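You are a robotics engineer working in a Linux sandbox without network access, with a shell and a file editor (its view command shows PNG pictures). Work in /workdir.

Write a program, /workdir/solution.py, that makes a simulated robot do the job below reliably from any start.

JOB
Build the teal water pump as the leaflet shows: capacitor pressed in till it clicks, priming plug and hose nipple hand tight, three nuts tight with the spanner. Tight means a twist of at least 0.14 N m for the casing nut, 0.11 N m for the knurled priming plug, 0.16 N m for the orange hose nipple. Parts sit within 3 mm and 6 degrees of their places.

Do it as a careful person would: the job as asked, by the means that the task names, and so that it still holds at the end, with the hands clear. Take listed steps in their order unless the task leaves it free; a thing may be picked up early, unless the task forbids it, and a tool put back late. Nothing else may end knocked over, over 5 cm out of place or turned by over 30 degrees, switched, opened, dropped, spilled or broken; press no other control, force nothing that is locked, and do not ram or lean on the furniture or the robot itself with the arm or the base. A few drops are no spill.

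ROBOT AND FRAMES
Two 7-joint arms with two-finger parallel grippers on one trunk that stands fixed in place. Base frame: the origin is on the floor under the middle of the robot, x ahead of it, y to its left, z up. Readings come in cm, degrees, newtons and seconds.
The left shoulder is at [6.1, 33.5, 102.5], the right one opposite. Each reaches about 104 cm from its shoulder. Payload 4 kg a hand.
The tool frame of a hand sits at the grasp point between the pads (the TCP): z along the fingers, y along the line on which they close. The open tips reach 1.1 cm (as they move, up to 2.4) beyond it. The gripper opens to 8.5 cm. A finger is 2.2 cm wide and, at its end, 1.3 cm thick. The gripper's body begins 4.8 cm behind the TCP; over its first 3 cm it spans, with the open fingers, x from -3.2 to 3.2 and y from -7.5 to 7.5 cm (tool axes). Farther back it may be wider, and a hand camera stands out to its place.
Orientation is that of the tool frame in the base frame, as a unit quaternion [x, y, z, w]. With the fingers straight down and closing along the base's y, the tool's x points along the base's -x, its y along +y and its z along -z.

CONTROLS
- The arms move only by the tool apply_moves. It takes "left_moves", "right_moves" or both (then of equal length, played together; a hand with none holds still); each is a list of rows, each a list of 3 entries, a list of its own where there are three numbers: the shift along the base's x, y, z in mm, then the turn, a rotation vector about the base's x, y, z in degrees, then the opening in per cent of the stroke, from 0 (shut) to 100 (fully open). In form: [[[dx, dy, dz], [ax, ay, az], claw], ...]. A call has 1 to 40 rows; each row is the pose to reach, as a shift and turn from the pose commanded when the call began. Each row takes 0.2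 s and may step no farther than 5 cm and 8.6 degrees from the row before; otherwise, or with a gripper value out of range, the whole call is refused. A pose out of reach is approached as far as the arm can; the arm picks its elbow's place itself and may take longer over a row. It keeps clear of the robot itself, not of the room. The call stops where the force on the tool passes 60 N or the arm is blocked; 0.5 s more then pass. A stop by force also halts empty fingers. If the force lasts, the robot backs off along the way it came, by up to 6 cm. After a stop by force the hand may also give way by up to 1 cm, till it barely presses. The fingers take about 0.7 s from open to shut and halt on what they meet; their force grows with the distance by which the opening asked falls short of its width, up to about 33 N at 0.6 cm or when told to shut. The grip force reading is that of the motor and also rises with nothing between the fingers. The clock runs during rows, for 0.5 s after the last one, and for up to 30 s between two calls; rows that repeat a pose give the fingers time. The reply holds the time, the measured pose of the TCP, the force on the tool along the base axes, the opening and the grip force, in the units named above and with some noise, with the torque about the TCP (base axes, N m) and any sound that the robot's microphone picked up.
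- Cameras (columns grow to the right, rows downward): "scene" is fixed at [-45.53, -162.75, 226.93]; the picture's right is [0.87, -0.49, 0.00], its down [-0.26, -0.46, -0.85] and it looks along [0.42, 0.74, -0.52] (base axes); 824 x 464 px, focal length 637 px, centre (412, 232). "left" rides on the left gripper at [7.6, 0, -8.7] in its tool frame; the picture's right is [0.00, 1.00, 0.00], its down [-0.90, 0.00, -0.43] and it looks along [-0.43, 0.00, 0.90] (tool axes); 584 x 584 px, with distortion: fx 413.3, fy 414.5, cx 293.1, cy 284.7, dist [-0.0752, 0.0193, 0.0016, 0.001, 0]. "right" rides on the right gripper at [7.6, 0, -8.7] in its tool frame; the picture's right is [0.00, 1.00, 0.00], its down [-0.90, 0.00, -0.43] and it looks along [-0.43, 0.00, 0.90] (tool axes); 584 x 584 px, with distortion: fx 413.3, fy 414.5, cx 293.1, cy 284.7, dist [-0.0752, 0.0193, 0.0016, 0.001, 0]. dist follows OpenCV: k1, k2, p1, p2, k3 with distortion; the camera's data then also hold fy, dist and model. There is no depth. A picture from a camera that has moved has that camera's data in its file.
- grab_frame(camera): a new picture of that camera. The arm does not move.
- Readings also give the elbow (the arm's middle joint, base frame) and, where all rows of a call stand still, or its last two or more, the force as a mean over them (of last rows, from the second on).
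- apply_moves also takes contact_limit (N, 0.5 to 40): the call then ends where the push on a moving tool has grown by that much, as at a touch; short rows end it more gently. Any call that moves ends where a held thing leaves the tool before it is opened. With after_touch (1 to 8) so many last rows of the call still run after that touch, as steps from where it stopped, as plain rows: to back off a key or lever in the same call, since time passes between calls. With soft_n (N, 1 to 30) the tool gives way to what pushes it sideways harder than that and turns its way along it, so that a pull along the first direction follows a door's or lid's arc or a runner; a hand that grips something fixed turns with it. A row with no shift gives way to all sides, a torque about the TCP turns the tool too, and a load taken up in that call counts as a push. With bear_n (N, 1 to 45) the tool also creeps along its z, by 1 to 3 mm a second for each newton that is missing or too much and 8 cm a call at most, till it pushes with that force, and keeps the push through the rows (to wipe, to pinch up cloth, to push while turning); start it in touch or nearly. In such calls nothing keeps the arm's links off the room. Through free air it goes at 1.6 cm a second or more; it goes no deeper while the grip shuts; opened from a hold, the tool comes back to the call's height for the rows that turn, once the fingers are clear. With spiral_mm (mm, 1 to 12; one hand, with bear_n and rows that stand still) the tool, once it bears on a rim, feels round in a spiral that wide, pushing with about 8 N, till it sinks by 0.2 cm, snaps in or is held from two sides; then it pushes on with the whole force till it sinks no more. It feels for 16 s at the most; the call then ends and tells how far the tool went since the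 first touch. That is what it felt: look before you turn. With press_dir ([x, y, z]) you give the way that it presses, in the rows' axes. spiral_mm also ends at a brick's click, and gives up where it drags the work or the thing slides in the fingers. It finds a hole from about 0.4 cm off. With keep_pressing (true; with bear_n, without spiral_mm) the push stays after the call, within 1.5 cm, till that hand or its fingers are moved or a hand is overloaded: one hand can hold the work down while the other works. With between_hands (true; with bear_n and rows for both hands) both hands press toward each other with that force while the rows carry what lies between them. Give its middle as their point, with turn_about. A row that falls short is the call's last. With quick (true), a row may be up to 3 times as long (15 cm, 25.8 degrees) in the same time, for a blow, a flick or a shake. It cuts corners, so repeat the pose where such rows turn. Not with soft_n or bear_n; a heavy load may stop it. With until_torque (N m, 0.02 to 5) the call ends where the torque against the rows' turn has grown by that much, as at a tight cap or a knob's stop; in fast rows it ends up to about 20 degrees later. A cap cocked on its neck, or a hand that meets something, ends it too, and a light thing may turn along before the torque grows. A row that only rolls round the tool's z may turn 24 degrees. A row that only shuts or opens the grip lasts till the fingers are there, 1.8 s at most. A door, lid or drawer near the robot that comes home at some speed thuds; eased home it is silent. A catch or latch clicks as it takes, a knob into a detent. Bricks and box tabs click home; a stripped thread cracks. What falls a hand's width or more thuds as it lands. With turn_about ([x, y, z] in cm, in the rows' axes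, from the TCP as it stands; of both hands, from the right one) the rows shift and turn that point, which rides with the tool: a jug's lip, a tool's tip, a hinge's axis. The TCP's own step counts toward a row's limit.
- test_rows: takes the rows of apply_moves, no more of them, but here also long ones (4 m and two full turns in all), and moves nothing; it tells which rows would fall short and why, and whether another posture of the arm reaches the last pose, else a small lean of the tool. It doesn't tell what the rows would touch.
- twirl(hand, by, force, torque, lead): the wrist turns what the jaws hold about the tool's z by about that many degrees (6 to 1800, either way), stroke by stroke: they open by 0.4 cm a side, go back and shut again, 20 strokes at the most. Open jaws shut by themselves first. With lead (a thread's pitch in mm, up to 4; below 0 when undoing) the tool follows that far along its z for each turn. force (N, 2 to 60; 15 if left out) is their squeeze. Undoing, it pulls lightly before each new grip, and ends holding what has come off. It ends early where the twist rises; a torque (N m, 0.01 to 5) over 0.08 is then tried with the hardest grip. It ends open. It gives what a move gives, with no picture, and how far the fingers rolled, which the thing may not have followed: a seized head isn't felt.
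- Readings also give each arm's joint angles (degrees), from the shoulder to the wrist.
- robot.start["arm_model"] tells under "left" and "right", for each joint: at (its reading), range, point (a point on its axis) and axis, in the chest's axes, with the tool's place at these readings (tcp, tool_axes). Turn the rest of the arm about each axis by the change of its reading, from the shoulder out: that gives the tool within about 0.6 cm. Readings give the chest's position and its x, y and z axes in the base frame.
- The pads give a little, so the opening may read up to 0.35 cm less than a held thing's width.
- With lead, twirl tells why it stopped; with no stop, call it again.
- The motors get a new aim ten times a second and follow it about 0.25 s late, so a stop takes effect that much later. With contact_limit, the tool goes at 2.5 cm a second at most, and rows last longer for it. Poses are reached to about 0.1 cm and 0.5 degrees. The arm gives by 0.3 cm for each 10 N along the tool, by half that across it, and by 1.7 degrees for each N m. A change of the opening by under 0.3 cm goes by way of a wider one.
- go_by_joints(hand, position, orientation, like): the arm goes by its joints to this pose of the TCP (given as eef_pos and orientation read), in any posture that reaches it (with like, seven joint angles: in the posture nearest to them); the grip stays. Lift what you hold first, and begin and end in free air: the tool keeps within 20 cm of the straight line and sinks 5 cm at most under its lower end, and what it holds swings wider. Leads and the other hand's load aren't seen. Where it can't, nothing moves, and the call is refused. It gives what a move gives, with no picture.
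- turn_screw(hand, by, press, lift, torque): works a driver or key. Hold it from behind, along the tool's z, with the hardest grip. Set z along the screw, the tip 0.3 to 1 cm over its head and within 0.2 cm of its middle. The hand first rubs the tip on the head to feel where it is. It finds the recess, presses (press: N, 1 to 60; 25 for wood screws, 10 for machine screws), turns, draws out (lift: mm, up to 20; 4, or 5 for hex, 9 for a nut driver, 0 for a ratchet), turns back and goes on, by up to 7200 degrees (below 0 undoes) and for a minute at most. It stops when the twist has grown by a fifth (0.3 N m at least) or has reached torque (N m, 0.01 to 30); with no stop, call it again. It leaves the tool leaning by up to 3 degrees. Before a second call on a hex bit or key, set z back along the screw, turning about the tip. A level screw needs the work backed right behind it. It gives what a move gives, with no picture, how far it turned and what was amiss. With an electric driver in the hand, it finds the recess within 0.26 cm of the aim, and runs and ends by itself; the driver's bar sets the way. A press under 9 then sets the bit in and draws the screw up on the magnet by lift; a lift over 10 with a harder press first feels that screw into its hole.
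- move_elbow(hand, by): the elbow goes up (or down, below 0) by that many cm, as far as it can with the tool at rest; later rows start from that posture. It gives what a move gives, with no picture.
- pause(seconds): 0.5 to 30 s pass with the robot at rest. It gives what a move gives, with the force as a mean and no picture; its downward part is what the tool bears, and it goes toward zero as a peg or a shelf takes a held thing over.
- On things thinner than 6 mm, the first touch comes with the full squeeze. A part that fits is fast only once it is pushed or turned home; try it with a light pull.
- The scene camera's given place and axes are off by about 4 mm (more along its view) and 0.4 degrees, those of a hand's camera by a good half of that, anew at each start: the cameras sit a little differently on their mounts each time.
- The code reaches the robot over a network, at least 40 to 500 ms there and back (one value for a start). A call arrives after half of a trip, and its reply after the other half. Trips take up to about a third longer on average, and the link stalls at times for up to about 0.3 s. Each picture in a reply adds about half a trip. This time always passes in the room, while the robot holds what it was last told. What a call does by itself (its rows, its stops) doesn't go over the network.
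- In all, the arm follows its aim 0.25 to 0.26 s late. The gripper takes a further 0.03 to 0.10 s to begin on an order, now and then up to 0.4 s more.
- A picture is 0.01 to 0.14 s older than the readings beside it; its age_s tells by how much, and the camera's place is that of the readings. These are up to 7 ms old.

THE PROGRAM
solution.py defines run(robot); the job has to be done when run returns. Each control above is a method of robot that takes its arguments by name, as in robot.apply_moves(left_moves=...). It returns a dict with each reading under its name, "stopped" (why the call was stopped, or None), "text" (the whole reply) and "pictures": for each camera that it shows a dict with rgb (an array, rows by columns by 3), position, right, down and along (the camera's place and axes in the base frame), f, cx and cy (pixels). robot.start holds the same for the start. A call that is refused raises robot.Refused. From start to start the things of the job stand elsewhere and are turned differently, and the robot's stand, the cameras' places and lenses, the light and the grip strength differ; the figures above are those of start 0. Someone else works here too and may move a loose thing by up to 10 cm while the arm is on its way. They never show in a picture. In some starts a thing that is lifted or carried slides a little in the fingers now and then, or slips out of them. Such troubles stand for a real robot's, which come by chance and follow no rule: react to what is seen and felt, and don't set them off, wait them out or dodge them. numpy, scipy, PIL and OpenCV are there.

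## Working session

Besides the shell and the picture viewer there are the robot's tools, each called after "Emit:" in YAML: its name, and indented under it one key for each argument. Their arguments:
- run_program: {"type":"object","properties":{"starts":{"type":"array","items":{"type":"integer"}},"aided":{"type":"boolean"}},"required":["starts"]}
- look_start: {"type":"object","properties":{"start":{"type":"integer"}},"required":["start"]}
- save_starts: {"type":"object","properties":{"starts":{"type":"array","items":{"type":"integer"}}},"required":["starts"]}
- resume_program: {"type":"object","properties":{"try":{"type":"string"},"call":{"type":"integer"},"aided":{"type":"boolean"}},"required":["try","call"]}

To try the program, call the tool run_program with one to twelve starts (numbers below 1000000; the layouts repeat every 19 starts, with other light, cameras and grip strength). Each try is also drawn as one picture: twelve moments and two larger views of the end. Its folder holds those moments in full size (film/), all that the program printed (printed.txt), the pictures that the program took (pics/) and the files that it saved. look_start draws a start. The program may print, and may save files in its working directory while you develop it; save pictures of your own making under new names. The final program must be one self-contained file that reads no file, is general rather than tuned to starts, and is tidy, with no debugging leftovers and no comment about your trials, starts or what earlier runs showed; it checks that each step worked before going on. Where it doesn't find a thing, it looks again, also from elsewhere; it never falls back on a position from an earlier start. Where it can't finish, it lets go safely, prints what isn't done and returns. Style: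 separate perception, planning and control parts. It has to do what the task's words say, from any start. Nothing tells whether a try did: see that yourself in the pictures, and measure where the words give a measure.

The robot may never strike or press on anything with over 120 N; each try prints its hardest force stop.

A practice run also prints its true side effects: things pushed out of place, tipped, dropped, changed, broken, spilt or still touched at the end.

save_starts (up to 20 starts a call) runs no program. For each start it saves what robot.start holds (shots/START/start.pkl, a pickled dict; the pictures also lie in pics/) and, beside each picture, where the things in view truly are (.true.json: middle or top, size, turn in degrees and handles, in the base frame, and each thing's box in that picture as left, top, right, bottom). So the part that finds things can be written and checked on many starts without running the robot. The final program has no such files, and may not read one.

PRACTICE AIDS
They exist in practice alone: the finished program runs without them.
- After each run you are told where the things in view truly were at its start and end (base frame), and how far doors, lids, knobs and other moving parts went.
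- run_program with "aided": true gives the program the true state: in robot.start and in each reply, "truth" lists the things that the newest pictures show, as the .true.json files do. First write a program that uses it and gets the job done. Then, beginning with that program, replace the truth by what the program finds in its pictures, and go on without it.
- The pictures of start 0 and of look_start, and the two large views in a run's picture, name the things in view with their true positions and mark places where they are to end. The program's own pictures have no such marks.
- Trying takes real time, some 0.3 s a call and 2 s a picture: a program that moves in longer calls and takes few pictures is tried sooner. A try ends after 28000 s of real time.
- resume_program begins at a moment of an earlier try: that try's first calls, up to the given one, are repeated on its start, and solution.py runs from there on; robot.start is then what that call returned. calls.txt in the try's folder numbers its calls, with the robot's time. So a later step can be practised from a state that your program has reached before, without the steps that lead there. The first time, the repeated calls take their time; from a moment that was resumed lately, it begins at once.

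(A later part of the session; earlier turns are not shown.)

```bash
cd /workdir; cat dev/src/60_job.py
```

```text
# ======================================================================================
# The job
# ======================================================================================

BENCH_GUESS = 74.0
WORK_AREA = (46.0, 91.0, -4.0, 62.0)
LEVEL_VIEWS = ((54, 42, 36, 0, 25), (70, 44, 36, 0, 25), (68, 14, 36, 0, 25), (52, 14, 32, 0, 25))
SLANTED_VIEWS = ((66, 24, 37, -65, 15), (60, 30, 37, 0, 0), (66, 30, 37, 60, 15), (76, 32, 34, 0, 55))
LOOSE = (HOUSING, CASING, SHIELD, GASKET, IMPELLER, ROTOR, SPANNER, BEARING, NIPPLE, CAPACITOR, SEAL, PLUG)
LIKELY = 0.3                # an outline's score that confirms a thing where it is expected


@dataclass(eq=False)
class Thing:
    """A loose part: where it was last seen lying and, while it is carried, its pose in the hand."""
    part: Part
    pose: np.ndarray = None
    held: np.ndarray = None
    near: np.ndarray = None     # where it was lost from sight
    home: np.ndarray = None     # where it is put back
    ground: Ground = None       # what stands round it, once it has gone astray
    shun: tuple = ()            # grasps that have been tried on it in vain where it lies
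    misses: int = 0             # tries at it since it was last held or drawn out

    def trail(self):
        """Points over which it may have fallen."""
        ends = [pose[:2, 3] for pose in (self.home, self.near) if pose is not None]
        return np.linspace(ends[0], ends[-1], 12) if ends else np.zeros((0, 2))

    def stuck(self):
        """Whether it has gone astray to where the fingers don't get round it."""
        return self.ground is not None and self.misses >= 3 and self.part not in (GASKET, SPANNER)


class Job:
    def __init__(self, robot):
        self.arm = Arm(robot)
        self.bench = BENCH_GUESS
        self.things = [Thing(part) for part in (*LOOSE, NUT, NUT, NUT)]
        self.pump = None
        self.look = HOUSING             # how the pump looks by now
        self.height = ROTOR.rest + ROTOR.height
        self.carried = None
        self.maps = {}                  # of the bench as it was found
        self.key = 0.0                  # the turn of the shaft's flat in the housing
        self.strokes = 0                # made on the nut in work
        self.spanner_turn = 0.0         # made on the nut in work
        self.spanner_turns = []         # made on the nuts before it
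        self.ringed = None              # the axis of the nut that the spanner is on
        self.threaded = False           # whether the fitting in work has taken its thread

    # ---------------------------------------------------------------- finding things

    def thing(self, part):
        return next(thing for thing in self.things if thing.part is part)

    def clear(self, hang=2.6):
        """The height at which the tool passes over everything with so much hanging below it."""
        return self.bench + self.height + 1.5 + hang

    def sweep(self, stations):
        views = []
        for x, y, distance, yaw, tilt in stations:
            pose = view_pose(np.array([x, y, self.bench]), distance, yaw, tilt)
            self.arm.travel(self.arm.kinematics.within_reach(pose), self.clear())
            views.append(self.arm.look())
        return views

    def taken(self, thing, core=5.0):
        """Places that belong to other things, each with its radius."""
        places = [(other.pose, other.part.radius) for other in self.things
                  if other is not thing and other.pose is not None]
        if self.pump is None:
            return places
        studs = [(frame(self.stud(angle)), 1.0) for angle in STUD_ANGLES if thing.part is NUT]
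        return places + studs + [(self.pump, core)]

    def pump_bodies(self):
        if self.pump is None:
            return []
        bodies = [(FINS + STUDS + ring(1.5, self.height)).points, CAPACITOR.body * [1.2, 1.2, 1] + CAPACITOR_SEAT.foot]
        bodies += [np.r_[CASING.body, OUTLET.points] + CASING_SEAT.foot] if self.look is CLOSED else []
        return [place(self.pump, points) for points in bodies]

    def bodies(self, thing):
        """Everything that is known but one thing, each as points whose hull holds it."""
        return self.pump_bodies() + [place(other.pose, other.part.body) for other in self.things
                                     if other is not thing and other.pose is not None]

    def survey(self):
        """Calibrates the camera and finds the bench and the parts on it."""
        arm = self.arm
        arm.robot.go_by_joints(hand="right", position=[37, -35, 108], orientation=[0, 1, 0, 0])
        level, slanted = self.sweep(LEVEL_VIEWS), self.sweep(SLANTED_VIEWS)
        arm.mount = calibrate(level + slanted)
        for view in level + slanted:
            view.correct(arm.mount)
        heights = []
        for thing in self.things:
            found = detect(level, thing.part, self.bench + thing.part.rest, WORK_AREA, self.taken(thing), rise=0.3)
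            if found and found[0][1] > thing.part.sure:
                thing.pose = found[0][0]
                heights.append(thing.pose[2, 3] - thing.part.rest)
        if not heights:
            raise Failed("no part of the pump is to be seen")
        self.bench = float(np.median(heights))
        for thing in self.things:
            if thing.pose is not None:
                thing.pose[2, 3] = self.bench + thing.part.rest
        for stations, views in ((LEVEL_VIEWS, level), (SLANTED_VIEWS, slanted)):
            self.maps[stations] = [bench_map(view, self.bench) for view in views]
        housing = self.thing(HOUSING)
        self.pump = self.search(housing) if housing.pose is None else housing.pose
        self.things.remove(housing)

    def leads(self, thing):
        """Points where a lost thing may rest: where it was lost, where something like it shows, or on the pump."""
        part, taken = thing.part, self.taken(thing)
        if thing.near is not None and (self.pump is None or gap(thing.near, self.pump) > 6.0):
            yield np.r_[thing.near[:2, 3], self.bench]
        for stations in (LEVEL_VIEWS, SLANTED_VIEWS):
            views = self.sweep(stations)
            found = [fit for rest in {part.rest, 0.0} for fit in detect(views, part, self.bench + rest, WORK_AREA, taken)]
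            found = [(np.r_[pose[:2, 3], self.bench], score) for pose, score in sorted(found, key=lambda fit: -fit[1])]
            yield from [point for point, score in found[:2] if score > part.sure]
            maps = [bench_map(without(view, self.bodies(thing)), self.bench) for view in views]
            yield from novelties(maps, self.maps[stations], part, self.bench, thing.trail())[:10]
            yield from [point for point, score in found[:2] if score > 0.2]
            if self.pump is not None and stations is LEVEL_VIEWS:
                views = self.look_round(self.pump[:3, 3] + UP * (self.height - 3), 26)
                found = [fit for rise in np.arange(6.0, self.height + 0.5) for fit in
                         detect(views, part, self.bench + rise, around(self.pump, 9.0), self.hidden(thing), 1, 0.6)]
                yield from [pose[:3, 3] - UP for pose, score in sorted(found, key=lambda fit: -fit[1])[:2] if score > 0.2]

    def hidden(self, thing):
        """Places where something else would pass for a thing."""
        return self.taken(thing, 1.5 if thing.part.colour == "grey" else 0.0)

    def look_round(self, point, distance):
        """Three pictures of a place, from above and from the sides that the pump doesn't hide."""
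        arm, views = self.arm, []
        away = 180.0 if self.pump is None else bearing_of(point - self.pump[:3, 3])
        obstacles = np.vstack([point, TEST_PANEL + UP * self.bench, *self.bodies(None)])
        for offset in (polar(1, away), polar(distance / 3, away - 70), polar(distance / 3, away + 70)):
            pose = view_pose(np.minimum(point + offset, [86, 53, 999]), distance)
            while clearance(arm.kinematics.within_reach(pose), STROKE, obstacles) < 2.5:
                pose = raised(pose, 1.0)
            arm.travel(arm.kinematics.within_reach(pose), self.clear())
            views.append(without(arm.look(), self.pump_bodies()[:1] if point[2] < self.bench + 4 else []))
        return views

    def search(self, thing):
        """The pose of a lost thing, whichever way up it rests."""
        part, seen, best = thing.part, [], (None, 0.0)
        self.arm.grip(STROKE)
        for point in self.leads(thing):
            if all(np.linalg.norm(point - other) > 1.2 + 0.3 * part.extent for other in seen):
                try:
                    views = self.look_round(point, 16.5 + max(part.extent, part.height / 2))
                except Failed:
                    self.withdraw()
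                    continue
                seen.append(point)
                best = max(best, study(views, part, point, self.hidden(thing)), key=lambda fit: fit[1])
                if best[1] > part.sure or (best[1] > LIKELY and len(seen) > 3):
                    return best[0]
        if best[1] > 0.25:
            return best[0]
        raise Failed(f"the {part.name} is not to be found")

    def lose(self, thing, near):
        if thing.near is None or gap(near, thing.near) > 1.0:
            thing.shun = ()
        thing.pose, thing.near = None, near

    def spot(self, thing):
        """Renews a thing's pose from close by."""
        view, was, part = self.arm.look(), thing.pose, thing.part
        if lean_of(was) > 0.1:
            found = [refine([view], part.outline, was, (0.3, 0.3, 0, 0, 0, 3 * bool(part.period)))]
        else:
            found = detect([view], part, was[2, 3], around(was, 1.0), count=2)
        if found and found[0][1] > LIKELY:
            pose = found[0][0]
            spin = wrap(yaw_of(pose) - yaw_of(was), part.period) if part.period else 0.0
            thing.pose = frame(pose[:3, 3], turn(UP, spin) @ was[:3, :3])
            if gap(pose, was) < 0.6:
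                return view
            thing.shun = ()
        else:
            self.lose(thing, was)
        raise Failed("it was not where it had been")

    def sight_pump(self, view):
        """Renews the pump's pose from a picture; if it isn't where it was, finds it anew."""
        if self.carried:
            view = past(view, self.carried.part, self.carried.held)
        pose, score = refine([view], self.look.outline, self.pump, (0.4, 0.4, 0, 0, 0, 3))
        if score < LIKELY:
            self.find_pump()
            raise Failed("the pump was not where it had been")
        self.pump = pose

    def find_pump(self, *looks):
        """Finds the pump round its last place, as it has looked so far or in other ways."""
        arm, thing = self.arm, self.carried
        for yaw, distance in ((0, 22), (-30, 28), (30, 28)):
            pose = view_pose(self.pump[:3, 3] + UP * self.height, distance, yaw)
            if thing:
                pose = shifted(pose, polar(-8.0, yaw + 60 * (thing.part is SPANNER)))
            arm.travel(arm.kinematics.within_reach(pose), self.clear(self.hang()))
            view = past(arm.look(), thing.part, thing.held) if thing else arm.look()
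            for look in (self.look, *looks):
                found = detect([view], look, self.bench, around(self.pump, 13.0), count=3)
                if found and found[0][1] > LIKELY:
                    pose = found[0][0]
                    options = [turned(pose, a, pose[:3, 3]) for a in np.arange(0, 360, look.period)]
                    pose = min(options, key=lambda option: abs(wrap(yaw_of(option) - yaw_of(self.pump))))
                    self.pump = refine([view], look.outline, pose, (0.3, 0.3, 0, 0, 0, 2))[0]
                    return
        raise Failed("the pump is not to be found")

    def overview(self, *looks):
        """A picture of the pump from straight above, between the open fingers; renews its pose."""
        arm = self.arm
        for _ in range(2):
            pose = view_pose(self.pump[:3, 3] + UP * self.height, 17, yaw_of(self.pump) / 2)
            arm.travel(arm.kinematics.within_reach(pose), self.clear())
            arm.grip(STROKE)
            view = arm.look()
            for look in (*looks, self.look):
                pose, score = refine([view], look.outline, self.pump, (0.4, 0.4, 0, 0, 0, 3))
                if score > LIKELY:
                    self.pump = pose
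                    return view
            self.find_pump(*looks)
        raise Failed("the pump doesn't show clearly")

    # ---------------------------------------------------------------- handling

    def hang(self):
        """How far below the tool point the fingers or their load reach."""
        return max(2.6, -(self.arm.pose[:3, :3] @ self.carried.held[:3, 3])[2]) if self.carried else 2.6

    def fetch(self, thing, grip, goal=None, period=0.0):
        """Takes a thing up from where it lies, with a grip that will also do at a goal."""
        arm, part = self.arm, thing.part
        if thing.pose is not None and thing.stuck():
            self.draw_out(thing, thing.pose)
        if thing.pose is None:
            self.recover(thing)
        if part is IMPELLER:
            self.find_flat(thing)
        if part is GASKET and thing.ground:
            grip = replace(grip, period=0)
        thing.misses += 1
        obstacles = np.vstack(self.bodies(thing))
        yaw, tilt = choose_grasp(arm.kinematics, grip, thing.pose, obstacles, goal, period, thing.shun, thing.ground)
        foot, tipped = thing.pose[:3, 3], tipping(thing.pose)
        if not part.period:
            thing.pose = tipped @ upright(foot, yaw - grip.yaw)
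        on_part = inverse(thing.pose) @ tipped @ grip.pose(foot, yaw, tilt)
        above = max(0.0, part.height - grip.low) + 0.8
        thing.shun += (thing.pose @ on_part,)
        arm.grip(grip.width + grip.spare)
        arm.travel(arm.kinematics.within_reach(thing.pose @ raised(on_part, above + 2.7)), self.clear(),
                   [thing.pose @ on_part])
        self.spot(thing)
        if arm.move(thing.pose @ raised(on_part, above), pace=0.5, contact_limit=6):
            raise Failed("the fingers met something")
        self.take(thing, thing.pose, thing.pose @ on_part, grip.width, 0.25 + max(0.0, -grip.low))
        self.check_hold(arm.look())

    def take(self, thing, pose, grasp, width, short):
        """Goes down round a thing, shuts the fingers and lifts it; they may stop so far short of the grasp."""
        arm, opening = self.arm, self.arm.opening
        touched = arm.move(grasp, pace=0.25, contact_limit=5)
        if arm.pose[2, 3] > grasp[2, 3] + short:
            raise Failed("the fingers met something")
        if not touched:
            arm.settle(grasp, 0.06, 2)
        if abs(arm.grip(0.0) - width) > 0.4:
            arm.grip(opening)
            raise Failed("the fingers did not close on it")
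        thing.held, self.carried, arm.load = inverse(arm.pose) @ pose, thing, arm.width
        if thing.home is None or thing.part is not SPANNER:
< truncated lines 287-539 >
...0, self.key)
            arm.orbit(self.pump[:3, 3], -self.key - play)
            arm.orbit(self.pump[:3, 3], play)
        self.part_with()
        self.release()
        self.height = max(self.height, seat.foot[2] + part.height)
        self.withdraw()
        if not self.seen_in(seat):
            raise Failed("it is not seen in its place")
        return self.fitted(seat)

    def find_flat(self, thing):
        """Looks straight down the impeller's bore for its flat."""
        self.arm.travel(view_pose(thing.pose[:3, 3] + UP * 1.5, 15.5), self.clear())
        self.arm.grip(STROKE)
        view = self.spot(thing)
        thing.pose = with_flat_found(view, thing.pose)

    def press_home(self):
        """Presses the capacitor on until its catch is heard."""
        for force in (9, 13, 0):
            if "snap" in self.arm.heard or "click" in self.arm.heard:
                return
            if force:
                self.arm.lower(0.8, force, 0.05)
        raise Failed("no click was heard")

    def press_again(self, seat):
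        """Presses the shut fingers on a capacitor that stands in its cup, unless it is felt to be home."""
        arm = self.arm
        top = pinch(place(self.pump, seat.foot + UP * CAPACITOR.height), 0.0, 0.0, 10.0, -0.2)
        arm.grip(0.0)
        arm.travel(raised(top, 2.5), self.clear(), [top])
        arm.heard = ""
        arm.lower(3.0, 5)
        if arm.pose[2, 3] > top[2, 3] + 0.2:
            self.press_home()
        self.withdraw()

    # ---------------------------------------------------------------- nuts

    def stud(self, angle, height=0.0):
        return place(self.pump, polar(STUD_CIRCLE, angle, height))

    def sight_stud(self, view, expected):
        """Corrects the pump's place by the end of one stud."""
        pose, score = refine([view], STUD_END, expected, (0.2, 0.2, 0, 0, 0, 0), 0.02)
        if score > 0.4:
            self.pump = shifted(self.pump, (pose - expected)[:3, 3])

    def nut_on(self, angle):
        """The axis of the nut that is seen on a stud, or None."""
        view = self.overview()
        stud = frame(self.stud(angle, 14.0))
        found = detect([view], NUT, stud[2, 3], around(stud, 0.6), count=2, rise=0.4)
        return self.stud(angle) if found and found[0][1] > NUT.sure else None

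    def fit_nut(self, angle):
        """Sets a nut on a stud and runs it down with the fingers until it just bears."""
        arm, thing = self.arm, self.thing(NUT)
        self.tow(SCREWING_PLACE)
        centre = self.nut_on(angle) if self.lost_at_pump(thing) else None
        if centre is None:
            if not self.carried:
                self.fetch(thing, NUT_SEATS[angle].grip)
            self.set_on(NUT_SEATS[angle], angle + yaw_of(arm.pose @ thing.held) - yaw_of(arm.pose))
            centre = np.r_[(arm.pose @ thing.held)[:2, 3], self.bench]
            self.strokes = 0
            self.part_with()
        start = nut_hand(centre, yaw_of(self.pump) + angle)
        done = self.run_down(centre, start)
        self.things.remove(thing)
        if angle != STUD_ANGLES[-1]:
            self.ease_off(centre, done)
        arm.grip(NUT_LOOSE)
        self.withdraw()

    def reach_round(self, start, opening, ahead=()):
        """Brings the open fingers round a part that is on its thread."""
        arm = self.arm
        arm.grip(opening)
        if np.linalg.norm((start - arm.pose)[:3, 3]) > 2.0:
            arm.travel(raised(start, 2.0), self.clear(), [start, *ahead])
        if arm.move(start, pace=0.3, contact_limit=6) and np.linalg.norm((start - arm.pose)[:3, 3]) > 0.3:
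            raise Failed("the fingers met something beside it")

    def run_down(self, centre, start):
        """Turns a nut down, fast at first, then feeling for its seat; tells how far the last stroke went."""
        arm = self.arm
        self.reach_round(start, NUT_LOOSE, [turned(start, -NUT_STROKE, centre)])
        arm.move(start)
        arm.grip(NUT_SHUT)
        limit = self.strokes + NUT_STROKES + 20
        while self.strokes < limit:
            if arm.pose[2, 3] > start[2, 3] + 0.14:
                arm.grip(NUT_LOOSE)
                arm.settle(raised(start, -0.03), 0.05, 2)
                arm.grip(NUT_SHUT)
            if abs(arm.width - 1.35) > 0.3:
                raise Failed("it is not between the fingers")
            if self.strokes < NUT_STROKES - 10:
                if arm.follow((nut_stroke(start, centre) + nut_regrip(start, centre)) * 4, quick=True):
                    raise Failed("the fingers met something beside the nut")
                self.strokes += 4
            elif (done := self.turn_until_firm(start, centre)) is None:
                arm.follow(nut_regrip(start, centre), quick=True)
                self.strokes += 1
            else:
                return done
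        raise Failed("it doesn't take the thread")

    def turn_until_firm(self, start, centre):
        """One stroke on a nut; how far it went if it met resistance, and again right after a fresh grip."""
        arm, done, spin = self.arm, 0.0, 7.6
        while done < NUT_STROKE - 2:
            if not arm.follow(nut_stroke(start, centre, done, 1 + int((NUT_STROKE - done) / spin)), until_torque=0.06):
                break
            before, done = done, -wrap(yaw_of(arm.pose) - yaw_of(start))
            if spin < 7 and done - before < 12:
                return done
            spin = 4.0
            arm.grip(NUT_LOOSE - 0.3)
            arm.grip(NUT_SHUT)
        return None

    def ease_off(self, centre, done):
        """Turns a nut back a little from a stroke that has gone so far."""
        arm = self.arm
        arm.orbit(centre, min(done, NUT_EASE))
        if done < NUT_EASE - 8:
            arm.grip(NUT_LOOSE)
            arm.orbit(centre, -NUT_STROKE)
            arm.grip(NUT_SHUT)
            arm.orbit(centre, NUT_EASE - done)

    def aim_ring(self, angle, first):
        """Brings the spanner's ring square over a nut, as early in the sweep as the nut's corners allow."""
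        arm, thing = self.arm, self.carried
        for count in range(7):
            view = arm.look()
            if count == 0:
                self.check_hold(view)
                if self.spanner_askew():
                    raise Failed("the spanner has shifted in the fingers")
            sight = sight_ring(view, arm.pose @ thing.held, self.stud(angle, STUD_TOP))
            if sight is None:
                self.find_pump()
                raise Failed("the stud doesn't show through the ring")
            spanner, stud, corner = sight
            thing.held = inverse(view.tool) @ spanner
            self.pump = shifted(self.pump, stud - self.stud(angle, STUD_TOP))
            limit = first + np.copysign(1.5, wrap(yaw_of(spanner) - first + 30))
            askew = wrap(limit - (limit - corner) % 60 - yaw_of(spanner))
            miss = (stud - spanner[:3, 3]) * [1, 1, 0]
            if np.linalg.norm(miss) < 0.04 + 0.015 * count and abs(askew) < 1.5 + 0.3 * count:
                return
            arm.orbit(spanner[:3, 3], askew)
            arm.step(0.8 * miss, hold=3)

    def spanner_askew(self):
        return abs(self.carried.held[2, 0]) > 0.06

    def ring_on(self, angle, first):
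        """Lowers the spanner's ring round a nut; where it lands on top, it feels for the way on."""
        arm = self.arm
        for _ in range(3):
            self.aim_ring(angle, first)
            free, self.ringed = arm.force[2], self.stud(angle)
            arm.step(-UP * (self.foot_height() - 14.4), pace=0.2, hold=3)
            for radius in (0.14, 0.22, 0.0):
                if self.sink_ring(free):
                    return
                if radius:
                    arm.follow(wiggle(raised(arm.aim, 0.02), self.stud(angle), radius), contact_limit=3)
                    arm.wait()
            self.ring_off()
        raise Failed("the ring doesn't go on")

    def sink_ring(self, free):
        """Lowers the ring until it bears on something; tells whether it is round the nut by then."""
        arm = self.arm
        for _ in range(14):
            aside = arm.sidestep()
            if self.foot_height() < NUT_FOOT + 0.2 or (arm.force[2] - free > 1.3 and not aside.any()):
                break
            arm.step(aside - UP * 0.13 * (arm.force[2] - free < 1.3), hold=3)
        return self.foot_height() < NUT_FOOT + 0.4

    def ring_off(self):
        """Lifts the ring off its nut with a light pull, and rocks it loose where it binds."""
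        arm, centre = self.arm, self.ringed
        for count, force in enumerate((2.5, 2.5, 3.0, 3.5, 4.0, 5.0, 6.0, 7.0)):
            arm.relax(centre)
            rise = STUD_TOP + 0.3 - self.foot_height()
            if not arm.follow(rocking(arm.aim, centre, rise, 1.5 * bool(count)), contact_limit=force):
                self.ringed = None
                return
            arm.step(-UP * 0.1, hold=3)
        raise Failed("the ring sticks on the nut")

    def pull(self, centre, last):
        """Turns the spanner in small steps; tells whether the nut holds the twist."""
        arm, twist = self.arm, 0.0
        while twist < NUT_TWIST and wrap(yaw_of(arm.aim @ self.carried.held) - last) > 0:
            step = 3.0 if twist < 0.09 else 1.5
            arm.orbit(centre, -step, hold=3)
            self.spanner_turn += step
            twist = arm.twist(centre)
            if twist > NUT_TWIST:
                arm.wait()
                twist = (twist + arm.twist(centre)) / 2
        arm.orbit(centre, 0.8 + 8 * max(twist, 0.0), hold=3)
        return twist >= NUT_TWIST

    def tighten(self, angle):
        """Turns a nut with the spanner until it is tight, and notes how far it turned."""
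        arm, thing = self.arm, self.thing(SPANNER)
        self.tow(SCREWING_PLACE)
        if self.carried and self.spanner_askew():
            self.put_back()
        if not self.carried:
            self.fetch(thing, SPANNER_GRIP)
        first, last = spanner_sweep(arm.kinematics, self.pump, angle)
        hovers = [self.holding(upright(self.stud(angle, STUD_TOP + 0.3), a)) for a in (first - 30, first, last)]
        arm.travel(hovers[0], self.clear(), hovers[1:])
        for _ in range(10):
            self.ring_on(angle, first)
            tight = self.pull(self.stud(angle), last)
            self.ring_off()
            if tight:
                self.withdraw()
                self.spanner_turns.append(self.spanner_turn)
                self.spanner_turn = 0.0
                return
        raise Failed("it doesn't get tight")

    def go_over_nuts(self):
        """Goes on round the nuts until the other two have stayed tight since the last one was drawn down."""
        turns = self.spanner_turns
        while len(turns) < 5 or (max(turns[-2:]) > SPANNER_PLAY and len(turns) < 12):
            self.tighten(STUD_ANGLES[len(turns) % 3])

    def stow_spanner(self):
        if not self.carried and self.thing(SPANNER).pose is None:
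            self.fetch(self.thing(SPANNER), SPANNER_GRIP)
        if self.carried:
            self.put_back()

    # ---------------------------------------------------------------- fittings

    def start_thread(self, seat):
        """Sets a fitting into its port, gives it its first turn and tries it with a light pull; gives its foot."""
        arm = self.arm
        self.set_on(seat)
        foot = (arm.pose @ self.carried.held)[:3, 3]
        sink = 0.06 + FITTING_LEAD * FIRST_TURN / 360
        arm.follow([(raised(turned(arm.aim, -FIRST_TURN * share, foot), -sink * share), 0.0)
                    for share in np.linspace(0, 1, 23)[1:]])
        for _ in range(6):
            arm.step(UP * 0.1, hold=3)
            if arm.force[2] < -2.5:
                arm.step(-UP * 0.1)
                self.part_with()
                self.threaded = True
                arm.grip(seat.grip.width + 1.0)
                arm.orbit(foot, FIRST_TURN)
                return foot
        raise Failed("it doesn't take the thread")

    def screw_in(self, seat):
        """Sets a fitting into its port and turns it hand tight."""
        arm, thing = self.arm, self.thing(seat.part)
        self.tow(SCREWING_PLACE)
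        if self.threaded:
            self.overview()
            foot = place(self.pump, seat.foot + UP * 0.25)
        else:
            if not self.carried:
                self.fetch(thing, seat.grip)
            foot = self.start_thread(seat)
        self.height = max(self.height, seat.entry + seat.part.height)
        self.reach_round(seat.grip.pose(foot, 0.0), seat.grip.width + 1.0)
        stops = 0
        for _ in range(5):
            arm.call("twirl", hand="left", by=1440, force=15, torque=seat.twist, lead=10 * FITTING_LEAD)
            arm.opening = arm.width
            if arm.width < seat.grip.width / 2:
                self.threaded = False
                raise Failed("it has come out of its port")
            stops = stops + 1 if "rose to the torque" in arm.reply["text"] else 0
            if stops == 2:
                break
        else:
            raise Failed("it doesn't get tight")
        self.withdraw()
        if not self.seen_in(seat):
            raise Failed("it is not seen in its place")
        self.threaded = False
        self.fitted(seat)

    # ---------------------------------------------------------------- the whole

    def steps(self):
        yield "finding the parts", self.survey
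        for seat in (CAPACITOR_SEAT, ROTOR_SEAT, BEARING_SEAT, SHIELD_SEAT, GASKET_SEAT, SEAL_SEAT, IMPELLER_SEAT):
            yield f"fitting the {seat.part.name}", self.stack, seat, STACKING_PLACE
        yield "fitting the casing", self.stack, CASING_SEAT, SCREWING_PLACE
        for number, angle in enumerate(STUD_ANGLES, 1):
            yield f"running down nut {number}", self.fit_nut, angle
        for number, angle in enumerate(STUD_ANGLES, 1):
            yield f"tightening nut {number}", self.tighten, angle
        yield "going over the nuts again", self.go_over_nuts
        yield "putting the spanner back", self.stow_spanner
        for seat in (PLUG_SEAT, NIPPLE_SEAT):
            yield f"screwing in the {seat.part.name}", self.screw_in, seat

    def park(self):
        """Sets down what is still held and takes the hand well clear."""
        self.withdraw()
        if self.carried:
            self.put_back()
        self.arm.travel(frame(PARKING_PLACE + UP * self.bench, hand_axes(0)), self.clear())


def run(robot):
    job = Job(robot)
    steps = list(job.steps())
    try:
        while steps:
            job.attempt(*steps[0])
            del steps[0]
        print("The pump is built.")
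    except Exception as trouble:
        print(f"Stopped ({trouble}). Not done: " + "; ".join(label for label, *_ in steps))
    try:
        job.attempt("taking the hand away", job.park, tries=3)
    except Failed:
        print("The hand could not be taken away.")
```

```bash
cd /workdir; sed -n 285,541p dev/src/60_job.py
```

```text
        thing.held, self.carried, arm.load = inverse(arm.pose) @ pose, thing, arm.width
        if thing.home is None or thing.part is not SPANNER:
            thing.home = pose
        arm.step(UP * 3.0, pace=1.0)
        thing.shun, thing.misses = (), 0

    def recover(self, thing):
        """Finds a lost thing, and stands it up again if it has fallen over."""
        for _ in range(6):
            pose = self.search(thing)
            maps = [bench_map(view, self.bench) for view in self.sweep(LEVEL_VIEWS)]
            thing.ground = Ground(maps, self.maps[LEVEL_VIEWS], self.bodies(thing), self.bench)
            if lean_of(pose) < LEANING or thing.part.solid is None:
                thing.pose = pose
                return
            self.lose(thing, frame(waist(thing.part, pose)[0]))
            if thing.stuck():
                self.draw_out(thing, pose)
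            else:
                self.turn_over(thing, pose)
        raise Failed("it doesn't stay upright")

    def turn_over(self, thing, pose):
        """Takes a fallen part and sets it down upright, or at least so that it can be stood up next."""
        arm, part = self.arm, thing.part
        clear = self.clear(3.0 + part.height / 2)
        thing.misses += 1
        lift = choose_lift(arm.kinematics, part, pose, thing.ground, thing.shun, clear)
        thing.shun += (lift.grasp,)
        spot = choose_spot(arm.kinematics, part, pose, lift, thing.ground, clear)
        arm.grip(lift.width + LIFT_SPARE)
        arm.travel(raised(lift.grasp, 4.0), clear, [lift.grasp])
        self.take(thing, pose, lift.grasp, lift.width, 0.5)
        arm.travel(raised(spot, 4.0), clear, [spot])
        arm.settle(raised(spot, 1.2), 0.1, 2)
        arm.lower(2.0, 3, 0.08)
        self.part_with()
        arm.grip(lift.width + LIFT_SPARE)
        arm.step(UP * 4.0, pace=0.5)

    def draw_out(self, thing, pose):
        """Bears on a part with the shut fingers and draws it to where there is room to take it."""
        arm, thing.misses = self.arm, 0
        hand, shift = choose_drag(arm.kinematics, thing.part, pose, thing.ground, self.clear())
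        arm.grip(0.0)
        arm.travel(raised(hand, 4.0), self.clear(), [hand, shifted(hand, shift)])
        if not arm.lower(5.5, 4, 0.2):
            raise Failed("the fingers did not find it")
        arm.step(-UP * 0.25)
        start = arm.pose
        arm.step(shift, pace=0.4, contact_limit=20)
        self.lose(thing, shifted(pose @ frame(UP * min(thing.part.height / 2, 4.2)), (arm.pose - start)[:3, 3]))
        arm.step(UP * 3.0, pace=0.5)

    def check_hold(self, view):
        thing = self.carried
        held, score = in_hand(view, thing.part, thing.held)
        if score > 0.2:
            thing.held = held

    def holding(self, pose):
        """The hand's pose that gives the carried thing this pose."""
        return pose @ inverse(self.carried.held)

    def foot_height(self):
        """Of the carried thing, over the bench."""
        return (self.arm.pose @ self.carried.held)[2, 3] - self.bench

    def release(self):
        self.carried = None
        self.arm.grip(self.arm.width + 0.7)

    def part_with(self):
        """Notes that the carried thing is no longer in the hand, and where that was."""
        thing = self.carried
        self.lose(thing, self.arm.pose @ thing.held @ frame(UP * min(thing.part.height / 2, 4.2)))
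        self.carried, self.ringed, self.arm.load = None, None, 0.0

    def withdraw(self):
        """Takes the hand straight up, off whatever it is at."""
        arm = self.arm
        if self.ringed is not None:
            self.ring_off()
        rise = self.clear(self.hang()) - arm.pose[2, 3]
        if rise > 0.5 and arm.move(arm.kinematics.within_reach(raised(arm.aim, min(rise, 4.0))), pace=0.5,
                                   contact_limit=14 if self.carried else 8):
            raise Failed("the hand is caught on something")

    def put_back(self):
        """Sets the carried thing down where it was taken from."""
        arm, thing = self.arm, self.carried
        arm.travel(arm.kinematics.within_reach(self.holding(raised(thing.home, 3.0))), self.clear(self.hang()))
        if not self.holds_fallen():
            self.check_hold(arm.look())
        arm.settle(self.holding(raised(thing.home, 1.2)), 0.06, 3)
        arm.lower(1.2 if thing.part is SPANNER else 1.5, 5)
        if self.holds_fallen():
            self.part_with()
        else:
            thing.pose = thing.home
        self.release()
        self.withdraw()

    def holds_fallen(self):
        return self.carried is not None and lean_of(self.carried.home) > LEANING

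    def attempt(self, label, action, *arguments, tries=14):
        """Runs a step, and again after a mishap; every other time with a fresh grip."""
        for count in range(tries):
            try:
                if count:
                    self.withdraw()
                    if self.holds_fallen() or (self.carried and count % 2 == 0):
                        self.put_back()
                return action(*arguments)
            except (Failed, self.arm.robot.Refused) as trouble:
                print(f"{label}: {trouble}")
                if isinstance(trouble, Dropped):
                    self.part_with()
        raise Failed(label)

    # ---------------------------------------------------------------- moving the pump

    def tow(self, goal):
        """Draws the pump by its cup to where the hand can work on it from straight above."""
        arm = self.arm
        for _ in range(5):
            if workable(arm.kinematics, self.pump) if self.look is CLOSED else stands_at(self.pump, goal):
                return
            if self.carried:
                self.put_back()
            if self.look is CLOSED:
                self.find_pump()
            route = tow_path(self.pump, goal)
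            lag = np.clip(-0.15 * (yaw_of(self.pump) + yaw_of(route[-1])), -15, 15)

            def at_cup(pump):
                return CUP_GRIP.pose(place(pump, CUP * [1, 1, 0]), yaw_of(pump) + lag)

            ahead = [at_cup(pump) for pump in (self.pump, *route[::4], route[-1])]
            arm.travel(ahead[0] @ frame((0, 0, -7)), self.clear(), ahead)
            arm.grip(CUP_GRIP.width + CUP_GRIP.spare)
            if self.look is not CLOSED:
                self.sight_pump(arm.look())
            route = tow_path(self.pump, goal)
            if arm.move(at_cup(self.pump), pace=0.5, contact_limit=10):
                raise Failed("the fingers met something at the cup")
            if abs(arm.grip(0.0) - CUP_GRIP.width) < 0.4:
                arm.follow([(at_cup(pump), 0.0) for pump in route + route[-1:] * 2])
                self.pump = route[-1]
            arm.grip(CUP_GRIP.width + CUP_GRIP.spare)
            self.find_pump()
        raise Failed("the pump doesn't follow to its working place")

    # ---------------------------------------------------------------- stacking

    def bring(self, seat, key):
        """Carries a part over its seat; gives its pose there for a height of its foot.

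        key: its turn in the housing, if that matters.
        """
        arm, part = self.arm, seat.part
        yaw = yaw_of(arm.pose @ self.carried.held)
        if seat.period:
            in_fingers = yaw - yaw_of(arm.pose)
            yaw = in_fingers + wrap(yaw_of(self.pump) + key - in_fingers, seat.period)
        else:
            yaw = np.clip(yaw, -20, 20)
        yaw -= yaw_of(self.pump)

        def above(height):
            return self.pump @ upright([*seat.foot[:2], height], yaw)

        passing = self.height + 0.8
        ahead = [self.holding(above(passing)), self.holding(above(seat.foot[2]))]
        if self.look is CLOSED:
            self.find_pump()
            arm.travel(self.holding(above(seat.entry + 2.5)), self.clear(self.hang()), ahead[1:])
        else:
            arm.travel(standoff(ahead[0], 5.0 + part.radius), self.clear(self.hang()), ahead)
            view = arm.look()
            self.sight_pump(view)
            self.check_hold(view)
            arm.move(self.holding(above(passing)))
        view = arm.look()
        self.check_hold(view)
        if part is NUT:
            self.sight_stud(view, above(STUD_TOP))
        return above

    def set_on(self, seat, key=0.0):
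        """Brings the carried part to the pump and lowers it into its seat."""
        arm, above = self.arm, self.bring(seat, key)
        depth = seat.reach or seat.foot[2]
        arm.move(self.holding(above(seat.entry + 1.0)), pace=1.5)
        arm.settle(self.holding(above(seat.entry + 0.25)), 0.045, 4)
        arm.heard = ""
        if depth > seat.entry:
            return
        if self.foot_height() > depth + 1.2:
            arm.lower(self.foot_height() - depth - 0.7, 6, 0.2)
        for force in (5, 10) if seat.reach else (5, 10, 0):
            if force:
                arm.lower(self.foot_height() - depth + 0.6, force, 0.08)
            else:
                arm.feel(8)
            if self.foot_height() < depth + seat.slack:
                return
        arm.move(self.holding(above(max(seat.entry + 1.0, self.foot_height()))), pace=0.8)
        raise Failed("it stops short of its seat")

    def seen_in(self, seat):
        """Looks whether a part sits in its place."""
        view = self.overview(seat.look) if seat.look else self.overview()
        part, expected = seat.part, self.pump @ frame(seat.foot)
        if part.period:
            expected = best_yaw([view], part.outline, expected, min(part.period, 60))
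        pose, score = refine([view], part.outline, expected, (0.3, 0.3, 0.5, 2, 2, 3 * bool(part.period)), 0.005)
        proud = pose[2, 3] - expected[2, 3]
        return (score > part.sure and colour_share([view], part, pose) > 0.35 and lean_of(pose) < 5
                and gap(pose, expected) < 0.25 + 0.4 * max(proud, 0) and -0.65 < proud < seat.proud)

    def lost_at_pump(self, thing):
        return thing.pose is None and not self.carried and thing.near is not None and gap(thing.near, self.pump) < 10

    def fitted(self, seat):
        self.things.remove(self.thing(seat.part))
        self.height = max(self.height, seat.foot[2] + seat.part.height)
        self.look = seat.look or self.look

    def shaft_yaw(self):
        """The turn of the shaft's flat in the housing, seen against the black seal."""
        views = []
        for side in (3.2, -3.2):
            self.arm.travel(view_pose(place(self.pump, [0, side, SHAFT_TOP]), 14.5), self.bench + SHAFT_TOP + 2.5)
            views.append(self.arm.look())
        return wrap(shaft_flat(views, self.pump @ frame(ROTOR_SEAT.foot)) - yaw_of(self.pump))

    def stack(self, seat, station):
        """Puts one part of the stack into its place."""
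        arm, part = self.arm, seat.part
        thing = self.thing(part)
        if self.lost_at_pump(thing) and self.seen_in(seat):
            if part is CAPACITOR:
                self.press_again(seat)
            return self.fitted(seat)
        self.tow(station)
        if not self.carried:
            self.key = self.shaft_yaw() if part is IMPELLER else 0.0
            self.fetch(thing, seat.grip, self.pump @ upright(seat.foot, self.key), seat.period)
        self.set_on(seat, self.key)
        if part is CAPACITOR:
            self.press_home()
        if 3 < abs(self.key) < 40:
            play = np.copysign(5.0, self.key)
            arm.orbit(self.pump[:3, 3], -self.key - play)
            arm.orbit(self.pump[:3, 3], play)
```

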